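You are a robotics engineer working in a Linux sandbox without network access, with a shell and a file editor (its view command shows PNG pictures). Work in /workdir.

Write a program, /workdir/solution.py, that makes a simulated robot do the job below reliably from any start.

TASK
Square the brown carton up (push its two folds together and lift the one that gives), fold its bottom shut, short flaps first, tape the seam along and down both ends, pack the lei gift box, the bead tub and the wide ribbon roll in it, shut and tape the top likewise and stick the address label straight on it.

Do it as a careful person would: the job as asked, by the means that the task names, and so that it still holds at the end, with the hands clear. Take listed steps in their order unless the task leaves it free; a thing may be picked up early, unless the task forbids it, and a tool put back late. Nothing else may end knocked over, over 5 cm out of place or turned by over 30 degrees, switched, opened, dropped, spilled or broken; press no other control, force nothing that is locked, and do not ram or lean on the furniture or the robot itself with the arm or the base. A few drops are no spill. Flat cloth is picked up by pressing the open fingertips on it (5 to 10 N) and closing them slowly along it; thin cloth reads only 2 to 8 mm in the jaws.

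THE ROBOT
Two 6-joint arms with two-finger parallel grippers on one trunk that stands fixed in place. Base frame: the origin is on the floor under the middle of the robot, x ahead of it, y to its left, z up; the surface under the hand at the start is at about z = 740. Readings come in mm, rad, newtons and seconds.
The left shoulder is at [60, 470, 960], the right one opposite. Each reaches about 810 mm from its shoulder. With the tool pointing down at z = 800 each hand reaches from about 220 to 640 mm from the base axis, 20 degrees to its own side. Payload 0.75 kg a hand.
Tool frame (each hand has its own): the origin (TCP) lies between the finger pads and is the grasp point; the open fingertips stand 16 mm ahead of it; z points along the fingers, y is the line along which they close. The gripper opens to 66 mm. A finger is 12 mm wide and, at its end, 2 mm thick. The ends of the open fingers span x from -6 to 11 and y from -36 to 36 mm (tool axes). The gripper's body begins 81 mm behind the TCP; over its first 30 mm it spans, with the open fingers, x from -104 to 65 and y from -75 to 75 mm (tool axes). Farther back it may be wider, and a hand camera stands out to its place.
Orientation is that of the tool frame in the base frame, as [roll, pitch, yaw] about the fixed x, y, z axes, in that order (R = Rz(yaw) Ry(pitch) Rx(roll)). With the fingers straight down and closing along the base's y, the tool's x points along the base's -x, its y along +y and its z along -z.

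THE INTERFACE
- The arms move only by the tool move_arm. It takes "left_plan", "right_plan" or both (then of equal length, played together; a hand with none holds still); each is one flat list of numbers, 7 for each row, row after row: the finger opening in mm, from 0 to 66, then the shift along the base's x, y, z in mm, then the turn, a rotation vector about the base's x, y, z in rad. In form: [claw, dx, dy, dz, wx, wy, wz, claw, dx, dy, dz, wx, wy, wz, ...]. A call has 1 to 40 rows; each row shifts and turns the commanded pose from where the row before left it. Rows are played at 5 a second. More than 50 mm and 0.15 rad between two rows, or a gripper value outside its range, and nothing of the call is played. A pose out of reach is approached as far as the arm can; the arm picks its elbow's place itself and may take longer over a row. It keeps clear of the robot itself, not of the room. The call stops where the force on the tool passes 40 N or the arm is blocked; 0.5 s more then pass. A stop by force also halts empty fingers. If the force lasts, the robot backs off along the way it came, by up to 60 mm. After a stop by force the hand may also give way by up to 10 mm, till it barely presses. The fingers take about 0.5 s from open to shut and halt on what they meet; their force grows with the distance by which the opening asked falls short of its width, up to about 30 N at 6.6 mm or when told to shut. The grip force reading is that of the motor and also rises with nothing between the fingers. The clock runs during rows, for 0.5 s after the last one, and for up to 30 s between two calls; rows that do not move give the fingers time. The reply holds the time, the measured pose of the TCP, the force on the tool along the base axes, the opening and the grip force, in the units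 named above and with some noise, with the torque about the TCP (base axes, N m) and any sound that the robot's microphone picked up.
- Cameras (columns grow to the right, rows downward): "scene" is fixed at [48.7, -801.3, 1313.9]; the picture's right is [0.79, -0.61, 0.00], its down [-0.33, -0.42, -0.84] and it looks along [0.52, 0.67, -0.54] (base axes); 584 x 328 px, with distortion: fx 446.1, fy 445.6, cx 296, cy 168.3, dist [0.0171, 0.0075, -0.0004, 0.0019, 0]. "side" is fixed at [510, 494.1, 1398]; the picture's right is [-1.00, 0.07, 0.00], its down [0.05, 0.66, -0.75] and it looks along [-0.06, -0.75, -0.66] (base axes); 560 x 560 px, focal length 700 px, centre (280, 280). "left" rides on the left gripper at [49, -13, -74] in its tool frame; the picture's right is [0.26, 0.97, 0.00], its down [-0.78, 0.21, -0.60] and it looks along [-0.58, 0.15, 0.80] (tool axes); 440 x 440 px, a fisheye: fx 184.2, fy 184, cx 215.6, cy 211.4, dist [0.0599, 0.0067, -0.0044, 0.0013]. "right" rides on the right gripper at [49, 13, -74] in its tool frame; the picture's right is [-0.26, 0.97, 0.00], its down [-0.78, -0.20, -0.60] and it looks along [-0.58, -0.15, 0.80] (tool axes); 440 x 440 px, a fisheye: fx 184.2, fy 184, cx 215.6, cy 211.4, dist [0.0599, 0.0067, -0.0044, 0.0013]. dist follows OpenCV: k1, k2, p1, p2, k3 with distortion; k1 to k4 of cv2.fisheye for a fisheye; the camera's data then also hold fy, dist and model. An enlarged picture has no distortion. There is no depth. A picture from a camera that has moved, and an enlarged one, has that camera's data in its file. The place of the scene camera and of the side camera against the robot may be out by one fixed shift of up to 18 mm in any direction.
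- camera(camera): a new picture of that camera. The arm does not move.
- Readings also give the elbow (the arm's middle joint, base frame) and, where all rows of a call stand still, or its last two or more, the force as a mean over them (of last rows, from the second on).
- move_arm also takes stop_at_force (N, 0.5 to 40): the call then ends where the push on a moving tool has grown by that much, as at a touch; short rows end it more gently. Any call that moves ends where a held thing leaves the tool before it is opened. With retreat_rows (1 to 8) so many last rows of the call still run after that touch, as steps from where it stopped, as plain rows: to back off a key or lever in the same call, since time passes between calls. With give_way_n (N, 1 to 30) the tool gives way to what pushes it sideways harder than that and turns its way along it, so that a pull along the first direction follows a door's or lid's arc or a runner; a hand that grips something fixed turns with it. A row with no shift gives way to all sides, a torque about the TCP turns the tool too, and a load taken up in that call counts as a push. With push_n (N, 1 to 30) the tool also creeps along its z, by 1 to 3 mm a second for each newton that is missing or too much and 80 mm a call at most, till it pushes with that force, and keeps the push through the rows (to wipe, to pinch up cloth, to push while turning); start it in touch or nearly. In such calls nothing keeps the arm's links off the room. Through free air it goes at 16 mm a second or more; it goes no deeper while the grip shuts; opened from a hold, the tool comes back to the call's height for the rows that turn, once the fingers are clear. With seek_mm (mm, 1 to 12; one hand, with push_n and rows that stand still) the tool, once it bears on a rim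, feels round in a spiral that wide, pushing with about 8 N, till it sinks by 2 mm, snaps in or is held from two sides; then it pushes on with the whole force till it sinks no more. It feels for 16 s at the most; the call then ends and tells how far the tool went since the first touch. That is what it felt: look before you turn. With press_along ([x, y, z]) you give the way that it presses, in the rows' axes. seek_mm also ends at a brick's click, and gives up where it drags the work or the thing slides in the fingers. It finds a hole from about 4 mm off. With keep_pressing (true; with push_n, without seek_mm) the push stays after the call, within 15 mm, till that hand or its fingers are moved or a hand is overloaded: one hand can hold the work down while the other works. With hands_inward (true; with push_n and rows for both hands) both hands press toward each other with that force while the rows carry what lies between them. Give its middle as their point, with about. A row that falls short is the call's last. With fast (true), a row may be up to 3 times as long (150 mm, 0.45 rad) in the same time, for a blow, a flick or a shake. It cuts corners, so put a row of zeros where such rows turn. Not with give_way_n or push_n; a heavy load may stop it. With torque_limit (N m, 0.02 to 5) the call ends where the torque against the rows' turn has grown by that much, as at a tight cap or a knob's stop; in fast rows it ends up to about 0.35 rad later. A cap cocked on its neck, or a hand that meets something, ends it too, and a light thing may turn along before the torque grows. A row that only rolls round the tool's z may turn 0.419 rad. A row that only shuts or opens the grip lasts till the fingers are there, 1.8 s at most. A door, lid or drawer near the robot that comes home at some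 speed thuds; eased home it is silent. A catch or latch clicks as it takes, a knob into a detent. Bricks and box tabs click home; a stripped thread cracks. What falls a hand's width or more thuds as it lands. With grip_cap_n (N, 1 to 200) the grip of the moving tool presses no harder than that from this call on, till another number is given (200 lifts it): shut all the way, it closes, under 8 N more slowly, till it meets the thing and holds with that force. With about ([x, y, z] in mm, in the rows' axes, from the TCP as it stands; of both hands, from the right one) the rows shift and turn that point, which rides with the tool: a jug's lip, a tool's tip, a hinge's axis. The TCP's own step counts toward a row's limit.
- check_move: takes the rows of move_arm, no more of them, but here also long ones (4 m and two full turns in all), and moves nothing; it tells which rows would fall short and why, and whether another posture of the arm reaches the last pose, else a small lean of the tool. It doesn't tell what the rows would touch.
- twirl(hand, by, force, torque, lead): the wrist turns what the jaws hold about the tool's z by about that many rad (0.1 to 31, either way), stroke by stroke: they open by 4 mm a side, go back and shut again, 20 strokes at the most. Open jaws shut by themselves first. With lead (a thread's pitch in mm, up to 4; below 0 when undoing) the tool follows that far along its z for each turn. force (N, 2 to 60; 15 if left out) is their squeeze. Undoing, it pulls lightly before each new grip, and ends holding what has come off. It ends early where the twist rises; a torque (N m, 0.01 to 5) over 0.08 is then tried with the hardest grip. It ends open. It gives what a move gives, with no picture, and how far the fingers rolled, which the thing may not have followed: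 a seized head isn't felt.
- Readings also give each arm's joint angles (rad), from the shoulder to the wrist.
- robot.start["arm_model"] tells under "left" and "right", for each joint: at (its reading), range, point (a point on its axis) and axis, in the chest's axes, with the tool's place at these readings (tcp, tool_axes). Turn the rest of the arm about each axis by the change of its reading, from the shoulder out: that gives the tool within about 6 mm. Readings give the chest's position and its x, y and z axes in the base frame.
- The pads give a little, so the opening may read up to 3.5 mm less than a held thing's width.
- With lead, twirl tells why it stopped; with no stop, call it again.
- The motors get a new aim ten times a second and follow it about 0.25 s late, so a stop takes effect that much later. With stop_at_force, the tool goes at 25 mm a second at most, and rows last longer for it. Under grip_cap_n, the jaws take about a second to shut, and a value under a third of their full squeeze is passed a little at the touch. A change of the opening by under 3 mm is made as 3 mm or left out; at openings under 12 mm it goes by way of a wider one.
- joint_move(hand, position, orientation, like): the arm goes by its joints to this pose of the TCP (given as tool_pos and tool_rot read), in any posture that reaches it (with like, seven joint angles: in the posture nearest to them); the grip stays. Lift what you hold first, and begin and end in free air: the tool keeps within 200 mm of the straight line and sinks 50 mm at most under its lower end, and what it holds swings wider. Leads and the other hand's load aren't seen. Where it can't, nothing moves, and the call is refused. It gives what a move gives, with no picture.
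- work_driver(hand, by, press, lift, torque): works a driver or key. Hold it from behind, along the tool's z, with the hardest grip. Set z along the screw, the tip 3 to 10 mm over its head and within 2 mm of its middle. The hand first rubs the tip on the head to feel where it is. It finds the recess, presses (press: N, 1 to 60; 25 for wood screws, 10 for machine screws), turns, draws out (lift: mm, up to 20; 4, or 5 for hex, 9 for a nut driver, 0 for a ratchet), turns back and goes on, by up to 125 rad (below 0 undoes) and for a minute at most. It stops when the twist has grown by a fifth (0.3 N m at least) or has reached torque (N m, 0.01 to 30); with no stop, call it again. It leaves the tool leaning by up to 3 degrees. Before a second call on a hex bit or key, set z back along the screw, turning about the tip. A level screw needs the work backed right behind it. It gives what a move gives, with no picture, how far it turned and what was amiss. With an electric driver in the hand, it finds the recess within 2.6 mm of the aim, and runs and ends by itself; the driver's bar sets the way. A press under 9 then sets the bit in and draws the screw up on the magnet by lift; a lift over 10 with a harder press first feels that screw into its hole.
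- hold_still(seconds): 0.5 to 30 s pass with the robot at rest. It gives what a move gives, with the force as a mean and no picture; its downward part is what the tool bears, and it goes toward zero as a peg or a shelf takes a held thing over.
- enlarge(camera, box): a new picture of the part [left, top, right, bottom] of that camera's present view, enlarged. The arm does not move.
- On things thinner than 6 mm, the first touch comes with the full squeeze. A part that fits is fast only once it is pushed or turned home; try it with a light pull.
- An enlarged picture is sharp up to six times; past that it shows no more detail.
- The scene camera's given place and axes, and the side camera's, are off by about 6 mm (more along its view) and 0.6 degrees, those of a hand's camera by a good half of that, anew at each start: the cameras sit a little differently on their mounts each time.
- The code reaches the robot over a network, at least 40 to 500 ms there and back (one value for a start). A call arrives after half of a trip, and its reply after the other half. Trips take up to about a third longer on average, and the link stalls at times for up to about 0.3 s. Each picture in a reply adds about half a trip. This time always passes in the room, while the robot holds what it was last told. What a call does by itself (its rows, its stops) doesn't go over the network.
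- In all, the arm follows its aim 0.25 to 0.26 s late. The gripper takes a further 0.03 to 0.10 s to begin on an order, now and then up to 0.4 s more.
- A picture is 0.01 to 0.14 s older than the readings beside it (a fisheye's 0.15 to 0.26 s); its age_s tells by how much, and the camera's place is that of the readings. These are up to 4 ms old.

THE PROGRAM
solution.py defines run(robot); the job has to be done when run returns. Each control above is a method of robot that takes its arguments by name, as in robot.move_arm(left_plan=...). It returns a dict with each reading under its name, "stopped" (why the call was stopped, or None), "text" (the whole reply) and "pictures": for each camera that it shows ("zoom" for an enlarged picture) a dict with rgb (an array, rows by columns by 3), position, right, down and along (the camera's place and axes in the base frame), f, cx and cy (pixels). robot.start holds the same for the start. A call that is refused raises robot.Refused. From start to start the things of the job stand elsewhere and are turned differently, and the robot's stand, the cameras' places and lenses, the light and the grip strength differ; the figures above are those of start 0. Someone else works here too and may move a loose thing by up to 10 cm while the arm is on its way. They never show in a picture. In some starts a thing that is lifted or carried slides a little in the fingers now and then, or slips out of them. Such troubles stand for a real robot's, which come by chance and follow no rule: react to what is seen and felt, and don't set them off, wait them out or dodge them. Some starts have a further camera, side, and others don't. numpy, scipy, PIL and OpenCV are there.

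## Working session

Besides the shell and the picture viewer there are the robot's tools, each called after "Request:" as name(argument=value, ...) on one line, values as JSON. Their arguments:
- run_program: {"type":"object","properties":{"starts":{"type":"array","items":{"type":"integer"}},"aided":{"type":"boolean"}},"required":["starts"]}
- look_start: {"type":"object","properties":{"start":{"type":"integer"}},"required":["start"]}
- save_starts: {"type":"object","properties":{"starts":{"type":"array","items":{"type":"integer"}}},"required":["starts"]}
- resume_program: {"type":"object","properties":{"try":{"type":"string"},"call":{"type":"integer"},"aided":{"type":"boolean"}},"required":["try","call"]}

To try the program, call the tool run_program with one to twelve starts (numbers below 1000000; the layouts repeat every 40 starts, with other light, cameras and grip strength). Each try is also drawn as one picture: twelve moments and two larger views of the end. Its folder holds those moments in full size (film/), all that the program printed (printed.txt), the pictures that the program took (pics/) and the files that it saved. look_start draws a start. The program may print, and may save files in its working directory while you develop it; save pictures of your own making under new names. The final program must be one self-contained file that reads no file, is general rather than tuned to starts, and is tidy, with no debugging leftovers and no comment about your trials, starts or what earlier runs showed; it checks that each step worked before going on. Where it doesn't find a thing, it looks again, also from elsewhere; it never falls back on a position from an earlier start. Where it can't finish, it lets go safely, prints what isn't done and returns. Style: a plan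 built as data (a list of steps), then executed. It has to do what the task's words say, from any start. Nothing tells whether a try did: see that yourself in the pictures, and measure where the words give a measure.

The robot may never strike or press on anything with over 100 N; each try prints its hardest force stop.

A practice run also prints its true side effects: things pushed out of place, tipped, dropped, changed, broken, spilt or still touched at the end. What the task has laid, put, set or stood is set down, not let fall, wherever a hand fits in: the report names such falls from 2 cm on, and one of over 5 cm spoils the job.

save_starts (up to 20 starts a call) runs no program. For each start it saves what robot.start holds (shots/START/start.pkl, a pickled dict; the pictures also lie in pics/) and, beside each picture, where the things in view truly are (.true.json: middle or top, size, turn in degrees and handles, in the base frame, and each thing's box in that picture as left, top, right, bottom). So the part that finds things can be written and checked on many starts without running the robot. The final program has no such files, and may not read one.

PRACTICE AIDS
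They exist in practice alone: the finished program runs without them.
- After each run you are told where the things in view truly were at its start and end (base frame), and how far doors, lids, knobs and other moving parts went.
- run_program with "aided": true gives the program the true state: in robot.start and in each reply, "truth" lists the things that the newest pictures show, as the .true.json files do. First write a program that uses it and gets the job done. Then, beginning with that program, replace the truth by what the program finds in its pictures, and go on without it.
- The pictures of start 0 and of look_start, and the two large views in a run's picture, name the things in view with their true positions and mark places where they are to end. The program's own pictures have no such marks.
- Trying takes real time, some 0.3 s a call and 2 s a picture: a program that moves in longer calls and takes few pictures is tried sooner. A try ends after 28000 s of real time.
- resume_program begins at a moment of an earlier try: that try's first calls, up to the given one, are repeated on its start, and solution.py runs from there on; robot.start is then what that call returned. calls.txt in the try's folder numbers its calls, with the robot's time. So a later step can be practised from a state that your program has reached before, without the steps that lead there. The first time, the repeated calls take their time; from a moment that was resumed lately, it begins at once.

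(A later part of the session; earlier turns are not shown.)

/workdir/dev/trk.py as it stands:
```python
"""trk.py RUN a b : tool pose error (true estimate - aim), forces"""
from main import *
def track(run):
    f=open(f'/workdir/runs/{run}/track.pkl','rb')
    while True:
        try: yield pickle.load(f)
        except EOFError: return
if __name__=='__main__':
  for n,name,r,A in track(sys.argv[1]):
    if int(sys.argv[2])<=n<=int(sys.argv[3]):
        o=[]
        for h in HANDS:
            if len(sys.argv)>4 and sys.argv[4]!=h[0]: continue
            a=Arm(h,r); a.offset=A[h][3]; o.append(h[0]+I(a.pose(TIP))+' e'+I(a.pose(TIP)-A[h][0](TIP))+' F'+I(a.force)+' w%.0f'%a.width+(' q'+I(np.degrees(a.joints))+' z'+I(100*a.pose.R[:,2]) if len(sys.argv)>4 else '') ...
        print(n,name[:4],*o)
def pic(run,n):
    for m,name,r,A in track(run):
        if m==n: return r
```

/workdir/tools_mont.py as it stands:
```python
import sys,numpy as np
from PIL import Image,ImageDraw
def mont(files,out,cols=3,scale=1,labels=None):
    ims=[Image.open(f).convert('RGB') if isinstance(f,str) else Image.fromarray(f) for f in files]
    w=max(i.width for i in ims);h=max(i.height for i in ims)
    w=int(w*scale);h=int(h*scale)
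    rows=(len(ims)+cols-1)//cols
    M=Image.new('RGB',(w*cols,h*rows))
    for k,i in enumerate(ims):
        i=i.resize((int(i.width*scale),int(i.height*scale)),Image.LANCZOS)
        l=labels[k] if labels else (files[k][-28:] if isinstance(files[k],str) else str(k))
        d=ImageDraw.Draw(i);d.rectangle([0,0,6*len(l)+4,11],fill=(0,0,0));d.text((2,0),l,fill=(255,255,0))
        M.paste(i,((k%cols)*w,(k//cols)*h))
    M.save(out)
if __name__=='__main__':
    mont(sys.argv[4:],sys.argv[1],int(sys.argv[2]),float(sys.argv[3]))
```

```bash
cd /workdir && cat src/d_sight.py src/e_eyes.py
```

```text
from c_room import *
import cv2

# ---------------------------------------------------------------- the hand cameras


class View:
    """A hand camera's picture, with the posture that it was taken in."""

    def __init__(self, picture, arm):
        self.rgb, self.hand, self.joints = picture["rgb"], arm.hand, arm.joints
        self.focal, self.centre = vec(picture["f"], picture["fy"]), vec(picture["cx"], picture["cy"])
        self.lens = np.r_[picture["dist"][::-1], 1]
        axes = Rotation.from_matrix(np.column_stack([picture[name] for name in ("right", "down", "along")]))
        self.mount = chain(arm.hand, arm.joints)[0].inverse() @ Frame(picture["position"], axes.as_matrix())
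        self.place(arm)

    def place(self, arm):
        self.pose = chain(arm.hand, self.joints + arm.offset)[0] @ self.mount @ arm.camera_error

    def pixels(self, at):
        own = (at - self.pose.p) @ self.pose.R
        off = length(own[..., :2]) + 1e-9
        angle = np.minimum(np.arctan2(off, own[..., 2]), 2)
        return self.centre + self.focal * own[..., :2] * (angle * np.polyval(self.lens, angle ** 2) / off)[..., None]

    def rays(self, pixels):
        """The directions of pixels, in the camera's axes."""
        flat = (pixels - self.centre) / self.focal
        angle = off = length(flat)[..., None] + 1e-9
        for _ in range(10):
            angle = off / np.polyval(self.lens, angle ** 2)
        return np.concatenate([flat * np.sin(angle) / off, np.cos(angle)], -1)

    def sample(self, image, at):
        return cv2.remap(image, np.float32(self.pixels(at)), None, cv2.INTER_LINEAR)


def past_the_hand(views, hand):
    """The pixels of a camera that its own open hand does not hide."""
    brightest = np.percentile([view.rgb[..., 1] for view in views if view.hand == hand], 85, axis=0)
    return cv2.erode(np.uint8(brightest > 0.55 * np.percentile(brightest, 90)), np.ones((9, 9)))


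def matched_rays(views):
    """For every detail that two views share: the views' numbers, and its direction in each."""
    sift, features, matches = cv2.SIFT_create(700, contrastThreshold=0.015, enable_precise_upscale=True), [], []
    clear = {hand: past_the_hand(views, hand) for hand in HANDS}
    for i, view in enumerate(views):
        keys, looks = sift.detectAndCompute(cv2.cvtColor(view.rgb, cv2.COLOR_RGB2GRAY), clear[view.hand])
        if len(keys) < 8:
            continue
        rays, looks = view.rays(np.array([key.pt for key in keys])), np.sqrt(looks / looks.sum(1, keepdims=True))
        for j, other_rays, other_looks in features:
            unlike = 1 - looks @ other_looks.T
            nearest, (first, second) = unlike.argmin(1), np.partition(unlike, 1)[:, :2].T
            sure = (first < 0.64 * second) & (unlike.argmin(0)[nearest] == np.arange(len(nearest)))
            if sure.sum() >= 8:
                matches.append((np.full(sure.sum(), i), np.full(sure.sum(), j), rays[sure], other_rays[nearest[sure]]))
        features.append((i, rays, looks))
    if len(matches) < len(views):
        raise Trouble("the cameras show too few details")
    return [np.concatenate(column) for column in zip(*matches)]


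def calibrate(arms, views):
    """Find the joints' offsets and the cameras' seats with which the rays to shared details meet."""
    first, second, first_rays, second_rays = matched_rays(views)
    likely = np.r_[np.full(6, 0.05), 3, 3, 7, np.full(3, 0.006)]
    numbers = {hand: [i for i, view in enumerate(views) if view.hand == hand] for hand in HANDS}
    joints, mounts = np.array([view.joints for view in views]), [view.mount for view in views]

    def misses(guess):
        cameras = Frame([mount.p for mount in mounts], [mount.R for mount in mounts])
        for (hand, own), errors in zip(numbers.items(), guess.reshape(2, -1) * likely):
            arms[hand].offset, arms[hand].camera_error = errors[:6], Frame(errors[6:9], rot(errors[9:]))
            true = (chain(hand, joints[own] + errors[:6])[0] @ Frame(cameras.p[own], cameras.R[own])
                    @ arms[hand].camera_error)
            cameras.p[own], cameras.R[own] = true.p, true.R
        a, b = Frame(R=cameras.R[first]).way(first_rays), Frame(R=cameras.R[second]).way(second_rays)
        between = unit(cameras.p[second] - cameras.p[first] + 1e-6)
        planes = np.cross(between, a), np.cross(between, b)
        return (planes[0] * b).sum(1) / (length(np.hstack(planes)) + 1e-6)

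    guess, pair = np.zeros(24), first * len(views) + second
    for scale in np.r_[np.geomspace(0.05, 0.002, 14), 0.002, 0.002]:
        miss = misses(guess)
        slopes = np.array([(misses(guess + 0.01 * step) - miss) / 0.01 for step in np.eye(24)])
        weight = 1 / (1 + (miss / scale) ** 2) ** 2
        weight *= (np.bincount(pair, weight) / np.maximum(np.bincount(pair), 12))[pair] / scale ** 2
        guess -= np.linalg.solve((slopes * weight) @ slopes.T + np.eye(24), slopes @ (weight * miss) + guess)
    return np.sum(np.abs(misses(guess)) < 0.002)
from d_sight import *

# ---------------------------------------------------------------- finding things

LABEL = (114, 76)
# Hue (degrees) and depth of the colours, against the table's.
TINTS = {"brown": (-45, 0.12), "red": (-3, 0.24), "pink": (29, 0.12), "purple": (65, 0.16), "blue": (120, 0.08)}
FACES = np.array([[0, 1, 3, 2], [4, 5, 7, 6], [0, 1, 5, 4], [2, 3, 7, 6], [0, 2, 6, 4], [1, 3, 7, 5]])
CELL = 4
TABLE_MAP = points(np.arange(140, 820, CELL)[:, None], np.arange(-900, 500, CELL), TABLE_Z)


def solid(size, middle=(0, 0, 0), round=False):
    return Block(Frame(middle), size, round)


def posed(pose, blocks):
    return [replace(block, pose=pose @ block.pose) for block in blocks]


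@dataclass
class Shape:
    """A thing's colour, its middle's height over the table, the turns to try, and how well it has to fit."""
    colour: str
    height: float
    yaws: tuple
    good: float
    parts: list          # what has the colour
    blanks: list = ()    # what lies on or beside that without it
    bulk: list = ()      # what else the arms have to keep clear of

    def at(self, pose):
        return posed(pose, self.parts), posed(pose, self.blanks)


SHAPES = {
    "carton": Shape("brown", 6, range(-180, 0, 10), 0.86, [solid((372, 251, 8))]),
    "gift box": Shape("purple", 23, range(-180, 0, 10), 0.55, [solid((125, 52, 38))]),
    "bead tub": Shape("blue", 27, [0], 0.45, [solid((48, 48, 46), round=True)], [solid((39, 39, 1), 23 * UP, True)]),
    "ribbon roll": Shape("pink", 24, [0], 0.4, [solid((52, 52, 40), round=True)], [solid((52, 52, 1), 20 * UP, True)]),
    "label": Shape("dark", 75, range(0, 360, 10), 0.55, [solid((118, 120, 75), (26, 0, -37))], [solid((*LABEL, 1))],
                   [solid((*LABEL, 1))]),
    "gun": Shape("red", 29, range(0, 360, 10), 0.7,
                 [solid((128, 19, 30), (-88.5, -17, 0)), solid((73, 73, 1), (35.5, 8.5, 26), True)], [],
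                 [solid((108, 108, 56), GUN_ROLL, True), solid((64, 44, 56), ROLLER - (20, -10, 0))]),
    "table": Shape("table", 0, np.arange(-8, 8.5, 0.5), 0, [solid((16, 900, 0), (8, 0, 0))],
                   [solid((16, 900, 0), (-8, 0, 0))], [solid((800, 2000, 40), (400, 0, -20))]),
    "leaflet": Shape("paper", 0, range(-24, 25, 2), 0, [solid((24, 420, 0), (12, 0, 0))],
                     [solid((24, 420, 0), (-12, 0, 0))], [Block(Frame((70, 0, 130), rot_y(27)), (8, 440, 300))])}


def outlines(block):
    """A block's faces as rows of points, close enough together to follow the lens."""
    if block.round:
        rims = [block.pose((rot_z(np.arange(0, 360, 18))[..., 0] + z * UP) * block.size / 2) for z in (-1, 1)]
        return rims + list(np.stack(rims + [np.roll(rim, 1, 0) for rim in rims[::-1]], 1))
    corners = block.corners()[FACES]
    return np.linspace(corners, np.roll(corners, -1, 1), 6, endpoint=False, axis=2).reshape(6, -1, 3)


def silhouettes(views, parts, blanks=()):
    faces = [(face, paint) for paint, blocks in ((1, parts), (0, blanks)) for b in blocks for face in outlines(b)]
    corners, ends = np.concatenate([face for face, _ in faces]), np.cumsum([len(face) for face, _ in faces])
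    for view in views:
        mask, pixels = np.zeros(view.rgb.shape[:2], np.uint8), np.int32(view.pixels(corners) * 16)
        for (face, paint), end in zip(faces, ends):
            cv2.fillPoly(mask, [pixels[end - len(face):end]], paint, shift=4)
        yield mask


def climb(score, steps):
    """The values near zero with the best score, found by ever shorter steps."""
    best = np.zeros(len(steps))
    top, random = score(best), np.random.default_rng(0)
    for scale in (8, 4, 4, 2, 2, 1, 1, 0.5):
        ways = np.vstack([np.eye(len(steps)), unit(random.normal(size=(5, len(steps))))]) * steps * scale
        for step in np.stack([ways, -ways], 1).reshape(-1, len(steps)):
            while step.any() and (tried := score(best + step)) > top:
                best, top = best + step, tried
    return best


class Eyes:
    """Finds the things by laying their shapes over the hand cameras' pictures, and enters them in the room."""

    seen_from = None, None   # where the hands were when the carton was last seen
    seen_flaps = Carton.upper

    def __init__(self, arms, room):
        self.arms, self.room = arms, room
        self.white, self.clear, self.poses = {}, {}, {}

    # ------------------------------------------------------------ pictures

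    def snap(self, *hands):
        self.arms.rest(0.5)
        return [View(self.arms.robot.camera(camera=hand)["pictures"][hand], self.arms[hand]) for hand in hands]

    def look_at(self, at, distance, hands=HANDS, attempt=0, facing=None):
        """Pictures of a place from above, facing away from the shoulder if not told how; each attempt tries another side."""
        def path(heading, tilt, roll, far):
            return [Aim(placed(points(49 - 0.2 * far, 0, far - 74), at, lean(heading, tilt, roll)), 66)]

        aims, sides = {}, range(-45, 46, 15) if facing is None else (-30, 0, 30)
        swing, tilt, roll, far = grid(sides, range(0 if facing is None else 20, 51, 10), range(-150, 181, 30), (0.9, 1, 1.15))
        cost = abs(swing - (0, 30, -30)[attempt % 3]) / 100 + abs(tilt - 30) / 60 + abs(roll) / 150 + abs(far - 1)
        for hand in hands:
            heading = bearing(at - SHOULDER[hand]) if facing is None else facing
            aims[hand] = self.room.choose(hand, path, np.array([heading + swing, tilt, roll, far * distance]), cost,
                                          list(aims.values()))[0]
        self.room.travel(**aims)
        return self.snap(*hands)

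    def look_round(self, seed):
        """Pictures from many postures, all high above the table's near half."""
        room, views, random = self.room, [], np.random.default_rng(seed)
        room.things["unseen"] = [solid((820, 2000, 80), (600, 0, 780)), solid((400, 2000, 280), (790, 0, 870))]
        for flip in [1] * 7 + [-1] * 6 + [1] * 7:
            aims = {}
            with suppress(Trouble):
                for hand, side in zip(HANDS, (1, -1)):
                    options = random.uniform((280, 30, 870, -180, 0, -180), (520, 420, 1060, 180, 70, 180), (200, 6)).T
                    aims[hand] = room.choose(
                        hand, lambda x, y, z, *way: [Aim(Frame(points(x, side * y - 110, z), lean(*way)), 66)],
                        options, np.arange(200) / 1e4, list(aims.values()) or None, flips=[flip])[0]
                room.travel(**aims)
                views += self.snap(*HANDS)
        del room.things["unseen"]
        return views

    # ------------------------------------------------------------ colours and shapes

    def balance(self, views):
        """Learn how each camera shows the table, and what its hand hides."""
        table = points(*grid(range(320, 600, 15), range(-600, 300, 15)), TABLE_Z)[None]
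        for hand in HANDS:
            seen = np.concatenate([view.sample(view.rgb, table)[0] for view in views if view.hand == hand])
            low, high = seen.min(1), seen.max(1)
            self.white[hand] = np.median(seen[(low > 100) & (high < 250) & (low > 0.75 * high)], 0)
            self.clear[hand] = past_the_hand(views, hand)

    def tint(self, view):
        """Each pixel's colour as a complex number, which is zero for the table's, and its brightness."""
        red, green, blue = rgb = np.moveaxis(np.float32(view.rgb / self.white[view.hand]), -1, 0)
        return ((red - green) + 1j * (blue - green)) / (rgb.sum(0) + 0.05), rgb.max(0)

    def likeness(self, view, colour):
        """For each pixel: up to 1 where it shows a colour, down to -1 where not, 0 where that is unknown."""
        tint, light = self.tint(view)
        rosy, pale = np.clip(20 * (tint.real + tint.imag), -1, 1), (abs(tint) < 0.08) & (light > 0.5)
        if colour == "dark":
            like = ((0.72 - light) * 4 - 15 * np.maximum(abs(tint) - 0.06, 0)) * self.clear[view.hand]
        elif colour == "table":
            like = (light - 1 - 0.75 * rosy) * pale
        elif colour == "paper":
            like = np.where(view.rgb.min(-1) > 245, 0.4, rosy * pale)
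        elif colour == "white":
            like = -self.likeness(view, "brown") * self.clear[view.hand]
        elif colour == "any":
            like = (abs(tint) / 0.05 - 1) * (light > 0.5)
        else:
            hue, depth = TINTS[colour]
            tint = tint * np.exp(-1j * np.radians(hue)) / depth
            like = 2 * (tint.real - 2.5 * np.maximum(abs(tint.imag) - 0.12 * abs(tint), 0)) - 1
            like *= (light > 0.15) & ((light > 0.5) | (like > 0))
        return np.float32(np.clip(like, -1, 1))

    def mapped(self, views, colour, height):
        """How much each place on the table shows a colour."""
        seen = np.array([view.sample(self.likeness(view, colour), TABLE_MAP + height * UP) for view in views])
        return seen.clip(-(colour not in TINTS)).sum(0) / ((seen != 0).sum(0) + len(views) / 10)

    def search(self, views, name, near=0, within=np.inf):
        """The pose in which a shape best covers its colour on a map of the table."""
        shape, found = SHAPES[name], []
        seen = self.mapped(views, shape.colour, shape.height)
        reach = max(length(block.corners()).max() for block in shape.parts) // CELL * CELL
        cells = points(*np.meshgrid(*[np.arange(-reach, reach + 1, CELL)] * 2, indexing="ij"), 0)
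        for yaw in shape.yaws:
            stencil = np.zeros(cells.shape[:2])
            for weight, blocks in zip((1, -1), shape.at(Frame(R=rot_z(yaw)))):
                for block in blocks:
                    outside = block.distance(cells + (weight > 0) * block.pose.p * UP)
                    stencil += (weight - stencil) * np.clip(1 - outside / CELL, 0, 1)
            match = cv2.filter2D(seen, -1, stencil / abs(stencil).sum(), borderType=cv2.BORDER_CONSTANT)
            match -= length(TABLE_MAP - near) > within
            found.append((match.max(), TABLE_MAP.reshape(-1, 3)[match.argmax()], yaw))
        _, at, yaw = max(found, key=lambda entry: entry[0])
        return Frame(at + shape.height * UP, rot_z(yaw))

    def fit(self, views, colour, model, steps, doubt=np.inf):
        """The values with which model(*values) best covers a colour, and how well it does so (0 to 1)."""
        likes = [self.likeness(view, colour) for view in views]

        def score(values):
            masks = silhouettes(views, *model(*values))
            cover = sum(cv2.mean(like, mask)[0] * cv2.countNonZero(mask) for like, mask in zip(likes, masks))
            return cover - 20 * np.sum((values / doubt) ** 2)

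        values, right, wrong = climb(score, steps), 0, 30
        for like, mask in zip(likes, silhouettes(views, *model(*values))):
            beside = cv2.dilate(mask, np.ones((15, 15))) > mask
            right += np.sum(like[mask > 0] > 0)
            wrong += np.sum(like[mask > 0] < 0) + np.sum(like[beside] > 0)
        note("fit", views, model(*values), right / (right + wrong))
        return values, right / (right + wrong)

    # ------------------------------------------------------------ the things

    def put(self, name, pose):
        self.poses[name] = pose
        self.room.things[name] = posed(pose, [*SHAPES[name].parts, *SHAPES[name].bulk])

    def locate(self, views, name, guess):
        """Enter a thing where it is seen near a guess; tells whether it is."""
        shape = SHAPES[name]
        pose = lambda x, y, yaw: guess @ Frame((x, y, 0), rot_z(yaw))
        values, quality = self.fit(views, shape.colour, lambda *v: shape.at(pose(*v)), (1, 1, (len(shape.yaws) > 1) / 2))
        note("locate", name, pose(*values), quality)
        if quality > shape.good:
            self.put(name, pose(*values))
        return quality > shape.good

    def survey(self):
        views = []
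        for attempt in range(3):
            views += self.look_round(attempt)
            calibrate(self.arms, views)
            for arm in self.arms.arm.values():
                arm.rebase()
            if self.find_all(views):
                return
        raise Trouble("not all the things are to be seen")

    def find_all(self, views):
        for view in views:
            view.place(self.arms[view.hand])
        self.balance(views)
        for name in ("carton", "gun", "label", "gift box", "bead tub", "ribbon roll"):
            guess = self.search(views, name)
            apart = lambda view: length(view.pose.p - guess.p) + 2 * length(view.pixels(guess.p) - view.centre * (1, 0.6))
            if not self.locate(sorted(views, key=apart)[:6], name, guess):
                return False
        flat, gift, things = self.poses["carton"], self.poses["gift box"], self.room.things
        self.room.carton = Carton(flat, 2).set_down(flat @ Frame(R=rot_x(90)))
        self.put("table", self.search(views, "table", flat.p - (180, 0, 0), 130))
        self.put("leaflet", self.search(views, "leaflet", flat.p + (250, 0, 0), 170))
        toward_tub = np.sign(gift.inverse()(self.poses["bead tub"].p)[1])
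        things["tray"] = posed(gift, [solid((196, 166, 12), (0, 40 * toward_tub, -17))])
        known = np.min([block.distance(TABLE_MAP) for block in self.room.blocks(without=("table",))], 0) < 70
        others = (self.mapped(views, "any", 10) > 0.5) & ~known & (self.poses["table"].inverse()(TABLE_MAP)[..., 0] > 20)
        things["others"] = [solid((rows * CELL, columns * CELL, 100), TABLE_MAP[top + rows // 2, left + columns // 2])
                            for left, top, columns, rows, area in cv2.connectedComponentsWithStats(np.uint8(others))[2][1:]
                            if area > 60]
        return True

    def confirm(self, name, hand):
        """A thing's pose, seen from close by. If it is not about where it was, it is sought and the step begun anew."""
        old = self.poses[name]
        if self.locate(self.snap(hand), name, old) and length(self.poses[name].p - old.p) < 30:
            return self.poses[name]
        self.seek(name, hand)
        raise Trouble(f"the {name} was not where it had been")

    def seek(self, name, hand):
        old, views = self.poses[name], []
        for attempt in range(4):
            views += self.look_at(old.p, 260 + 30 * attempt, [hand], attempt)
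            guess = self.search(views, name, old.p, 150 + 80 * attempt)
            if attempt and self.locate(views, name, guess.shifted((old.p - guess.p) * UP)):
                return
        raise Trouble(f"the {name} is not to be seen")

    def see_carton(self, views, old):
        """The carton as some pictures show it, and how well it fits them."""
        lying = abs(old.pose.R[2, 2]) < 0.5

        def carton(x, y, yaw, angle, *flaps):
            new = replace(old, pose=Frame(old.pose.p + (x, y, 0), rot_z(yaw) @ old.pose.R),
                          upper=tuple(np.add(old.upper, flaps)))
            return new.opened(max(old.angle + angle, 2)) if lying else replace(new, angle=old.angle + angle)

        steps = [2, 2, 1, SHUT not in (old.upper, old.lower)] + [2 * (old.upper != SHUT and not lying)] * 4
        values, quality = self.fit(views, "brown", lambda *v: [carton(*v).blocks()], steps, [60] * 4 + [20] * 4)
        note("carton", carton(*values), quality)
        return carton(*values), quality

    def place_carton(self, views):
        """Enter the carton as it is seen. It is also tried with its flaps as they were at the last look,
        and, where it is not as it was left, turned on the brownest place."""
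        old = self.room.carton
        fits = [self.see_carton(views, old)]
        if SHUT not in (old.upper, self.seen_flaps) and np.abs(np.subtract(old.upper, self.seen_flaps)).max() > 20:
            carton, quality = self.see_carton(views, replace(fits[0][0], upper=self.seen_flaps))
            fits.append((carton, quality - 0.01))
        if max(quality for _, quality in fits) < 0.93:
            brown = cv2.blur(self.mapped(views, "brown", old.pose.p[2] - TABLE_Z), (50, 50))
            at = (*TABLE_MAP.reshape(-1, 3)[brown.argmax(), :2], old.pose.p[2])
            fits += [self.see_carton(views, replace(old, pose=Frame(at, rot_z(turn) @ old.pose.R))) for turn in (-55, 0, 55)]
        carton, quality = max(fits, key=lambda fit: fit[1])
        if quality > SHAPES["carton"].good:
            self.room.carton, self.seen_flaps = carton, carton.upper
            self.seen_from = [self.arms[hand].aim for hand in HANDS]
        return quality > SHAPES["carton"].good

    def find_carton(self):
        """Look at the carton, unless the hands have not moved since the last look."""
        views = []
        for attempt in range(3):
            if all(aim is self.arms[hand].aim for aim, hand in zip(self.seen_from, HANDS)):
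                return
            views += self.look_at(self.room.carton.pose.p, 340, attempt=attempt)
            if self.place_carton(views[-4:]):
                return
        raise Trouble("the carton does not look as it should")

    def sees_tape(self):
        """Whether the seam, and both ends below it, are everywhere redder than the card on either side."""
        box = self.room.carton.pose
        views = self.look_at(box(-50, 0, 0), 320, ["left"]) + self.look_at(box(200, 0, 0), 220, ["right"], 0, box.yaw + 150)
        self.place_carton(views)
        box, down, across = self.room.carton.pose, vec(12, 26, 40)[:, None], vec(-15, -9, 9, 15, -46, -38, 38, 46)
        faces = [(box(0, across, TOP)[None] + box.way(np.linspace(-102, 102, 14), 0, 0)[:, None], views),
                 (box(-END, across, TOP - down), views[:1]), (box(END, across, TOP - down), views[1:])]
        redder = []
        for places, some in faces:
            red = np.array([view.sample(cv2.blur(self.tint(view)[0].real, (3, 3)), places) for view in some])
            redder += list(np.max(red[..., :4].mean(-1) - np.median(red[..., 4:], -1), 0))
        note("tape", 1000 * np.array(redder))
        return min(redder) > 0.015

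    def sees_label(self, goal):
        """Whether the label lies about straight at a place."""
        label = lambda x, y, yaw: [posed(goal @ Frame((x, y, 0), rot_z(yaw)), [solid((*LABEL, 1))])]
        values, quality = self.fit(self.look_at(goal.p, 240, ["right"]), "white", label, (1, 1, 0.5))
        note("label", values, quality)
        return quality > 0.5

    def gun_in_hand(self, old):
        """How the gun sits in the fingers now."""
        view, = self.snap("right")
        tool = view.pose @ (view.mount @ self.arms["right"].camera_error).inverse()
        pose = lambda *v: old @ placed(GUN_GRIP, GUN_GRIP + v[:3], rot(np.radians(v[3:])))
        values, quality = self.fit([view], "red", lambda *v: SHAPES["gun"].at(tool @ pose(*v)), np.full(6, 0.4), 3)
        note("gun", pose(*values), quality)
        if quality < SHAPES["gun"].good:
            raise Trouble("the gun is not in the hand")
        return pose(*values)
```

```bash
cd /workdir && cat dry.sh sum.sh step.sh; ./step.sh 117_start0 7 7 | head -60
```

```text
#!/bin/bash
python3 dev/dry.py "$@" | sed 's/pin -*0.0 -2.0 5 5.0 3.0; //;s/bend [^;]*; //g;s/roll [^;]*; //g;s/spot bring ([^)]*,0) [^;]*; //g' | if [ -z "$TIGHT" ]; then sed 's/tight [^;]*; //g'; else cat; fi | cut -c1-2500
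#!/bin/bash
# sum.sh RUN : troubles, stops, sounds and results per start
for d in runs/$1_*; do echo "## $d"; awk '/==/{s=$3} /TROUBLE|STOP|SOUND|CRASH|GAVE|END| tape \(| label \(.*\) [0-9]/{print "["s"]",$0}' $d/log.txt | sed -E "s/ +/ /g;s/'//g" | cut -c1-190; done; date
#!/bin/bash
# step.sh RUN_startS first last [exclude]
awk -v a=$2 -v b=$3 '/==/{s=$3} s>=a&&s<=b' runs/$1/log.txt | grep -Ev "${4:-^$}" | awk '/held/{h=$3; next} {print $0, h; h=""}' | sed -E "s/ +/ /g;s/ [BT]\([-01?,]*\)//g;s/q0\./q/;s/'//g" | cut -c1-170
300 == 7 tape the bottom t730 05:20 
300 spot bring (364,-187,-54,0) s3.0 5s 
300 tight carry_plan right (40,0,30,-9) 1 (69,89,0,26) 
304 gun (460,-682) (1) q97 err(4,-2,0,1,0) 
318 appr (366,-188,-54) a95 (57,96,52,93) q96 err(7,-9,0,0) a(89) B(45,92,53,92) T(8,?,?,0) (128,31,143)
322 roll (139,12) (2,1,4) (0,0,0) (0,0,0) (129,32,147)
325 roll (125,12) (-1,0,3) (-1,1,2) (0,0,0) (128,28,149)
328 roll (125,30) (-1,-1,5) (-1,3,1) (1,0,0) (127,22,151)
331 roll (125,44) (0,4,4) (-1,4,1) (2,0,0) (129,21,148)
334 roll (126,72) (1,-2,-2) (-1,4,3) (2,0,0) (129,22,148)
337 roll (93,72) (75,10,-34) (0,3,2) (2,0,0) (158,86,150)
340 roll (93,72) (45,-7,-12) (7,-4,-11) (2,0,0) (175,90,162)
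343 roll (93,72) (23,-24,-4) (28,-12,-31) (2,0,0) (163,95,180)
346 roll (93,72) (-85,9,81) (39,-15,-35) (2,0,0) (167,26,199)
349 roll (93,64) (-27,31,36) (16,-3,-13) (2,0,0) (182,21,192)
349 TROUBLE the roller is not on the carton [tape:840, roll:808] 
361 plac (365,-184,-54) a90 (90,90,90,90) q97 err(0,-2,0,0) a(89) B(90,92,90,92) T(8,?,-1,0) 
361 spot bring (365,-184,-54,0) s3.1 6s 
361 tight carry_plan right (40,0,30,-9) 1 (70,88,1,27) 
364 gun (538,-690) (1) q94 err(8,-3,0,1,0) 
370 gun (533,-687) (2) q92 err(3,0,0,2,0) 
370 TROUBLE the gun was not where it had been [tape:834, take_gun:744, grip_gun:698, confirm:263] 
378 plac (365,-184,-55) a90 (90,90,90,90) q97 err(0,-2,0,-1) a(89) B(90,92,90,92) T(8,?,-1,0) 
378 spot bring (365,-184,-55,0) s3.2 7s 
378 tight carry_plan right (40,0,30,-9) 1 (71,88,1,27) 
382 gun (534,-689) (1) q97 err(4,-2,0,1,0) 
396 appr (366,-182,-54) a90 (90,90,90,90) q98 err(1,0,0,0) a(89) B(90,92,90,92) T(8,?,?,0) (125,34,147)
400 roll (139,12) (-3,1,2) (0,0,0) (0,0,0) (124,33,147)
403 roll (125,12) (-3,2,4) (-1,1,1) (0,0,0) (125,27,150)
406 roll (125,30) (-1,-2,3) (-1,3,0) (3,0,0) (123,22,150)
409 roll (125,44) (1,2,8) (-1,3,0) (4,0,0) (124,20,151)
412 roll (126,72) (4,-5,-6) (-1,5,3) (4,0,0) (121,22,151)
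415 roll (126,72) (1,2,0) (1,3,1) (4,0,0) (123,22,150)
418 roll (93,72) (3,-3,-3) (1,2,1) (4,0,0) (121,24,150)
421 roll (93,64) (3,1,0) (3,2,0) (4,0,0) (121,31,149)
424 roll (60,64) (1,2,2) (1,1,0) (4,0,0) (124,32,150)
427 roll (30,64) (-1,0,0) (0,2,0) (4,0,-1) (124,33,149)
428 see err(-2,-1,0,-1) a(89) B(90,92,90,92) T(9,?,?,0) 
433 appr (365,-183,-54) a90 (90,90,90,90) q91 err(0,-1,0,0) a(89) B(90,92,90,92) T(8,?,?,0) 
437 roll (-20,64) (3,0,-1) (-1,1,0) (4,0,-1) (123,33,149)
440 roll (-65,64) (-4,-1,0) (1,2,0) (4,0,-1) (124,31,150)
443 roll (-103,64) (-1,0,-1) (0,1,0) (4,0,-1) (124,31,150)
446 roll (-133,68) (6,4,3) (-1,1,0) (4,0,0) (126,32,150)
449 roll (-133,68) (1,0,0) (4,3,0) (4,0,0) (127,31,150)
452 roll (-133,40) (-3,-1,2) (5,2,1) (4,0,0) (126,32,150)
453 see err(-7,-5,0,-1) a(89) B(90,92,90,92) T(13,?,?,0) 
459 appr (367,-178,-54) a90 (90,90,90,90) q96 err(-2,3,0,-1) a(89) B(90,92,90,92) T(8,?,?,0) 
463 roll (-125,40) (1,0,4) (3,2,1) (4,0,0) (124,41,149)
466 roll (-125,4) (-2,0,9) (3,4,-1) (3,0,0) (125,44,151)
469 roll (-200,32) (-1,-2,-4) (3,4,2) (5,0,0) (124,44,149)
470 see err(-7,-3,0,-2) a(89) B(90,93,90,92) T(9,?,?,0) 
484 plac (369,-181,-54) a90 (90,90,90,90) q97 err(0,-1,0,-1) a(89) B(90,93,90,92) 
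484 tape (37,35,39,51,59,69,76,81,85,88,90,106,122,121,92,91,88,121,118,87) 
```

```bash
cd /workdir; python3 dev/trk.py 117_start0 331 346; ls runs/117_start0/f033*.jpg runs/117_start0/f034*.jpg; python3 tools_mont.py tmp/m.png 4 1 runs/117_start0/f0334.jpg runs/117_start0/f0337.jpg runs/117_start0/f0340.jpg runs/117_start0/f0418.jpg
```

```text
332 move l(338,-147,922) e(0,3,-1) F(3,-4,23) w65 r(543,-406,1039) e(-1,-1,-3) F(3,0,-5) w22
333 hold l(338,-147,922) e(0,3,-1) F(2,-4,23) w65 r(543,-406,1039) e(-1,-1,-2) F(2,-1,-6) w22
335 move l(339,-147,921) e(1,4,-1) F(2,-2,23) w65 r(497,-342,1096) e(-2,3,9) F(5,-2,4) w24
336 hold l(339,-147,921) e(1,4,-1) F(3,-4,23) w65 r(497,-342,1096) e(-2,3,9) F(4,-1,4) w24
338 move l(341,-145,921) e(3,5,-1) F(1,-1,24) w65 r(547,-376,1071) e(-5,20,13) F(-7,3,5) w26
339 hold l(341,-145,921) e(3,5,-1) F(3,-2,23) w65 r(547,-376,1071) e(-5,20,13) F(-6,3,5) w26
341 move l(341,-145,921) e(3,5,-1) F(2,-3,23) w65 r(565,-397,1065) e(-6,29,10) F(-8,5,3) w28
342 hold l(341,-145,921) e(3,5,-1) F(3,-3,23) w65 r(565,-397,1065) e(-6,29,10) F(-7,5,3) w28
344 move l(340,-145,921) e(3,5,-1) F(1,-2,22) w65 r(561,-453,1055) e(-2,2,1) F(2,-1,-3) w23
345 hold l(340,-145,922) e(3,5,-1) F(2,-3,23) w65 r(560,-451,1054) e(-2,3,1) F(2,-1,-3) w22
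runs/117_start0/f0331.jpg
runs/117_start0/f0334.jpg
runs/117_start0/f0337.jpg
runs/117_start0/f0340.jpg
runs/117_start0/f0343.jpg
runs/117_start0/f0346.jpg
runs/117_start0/f0349.jpg
```

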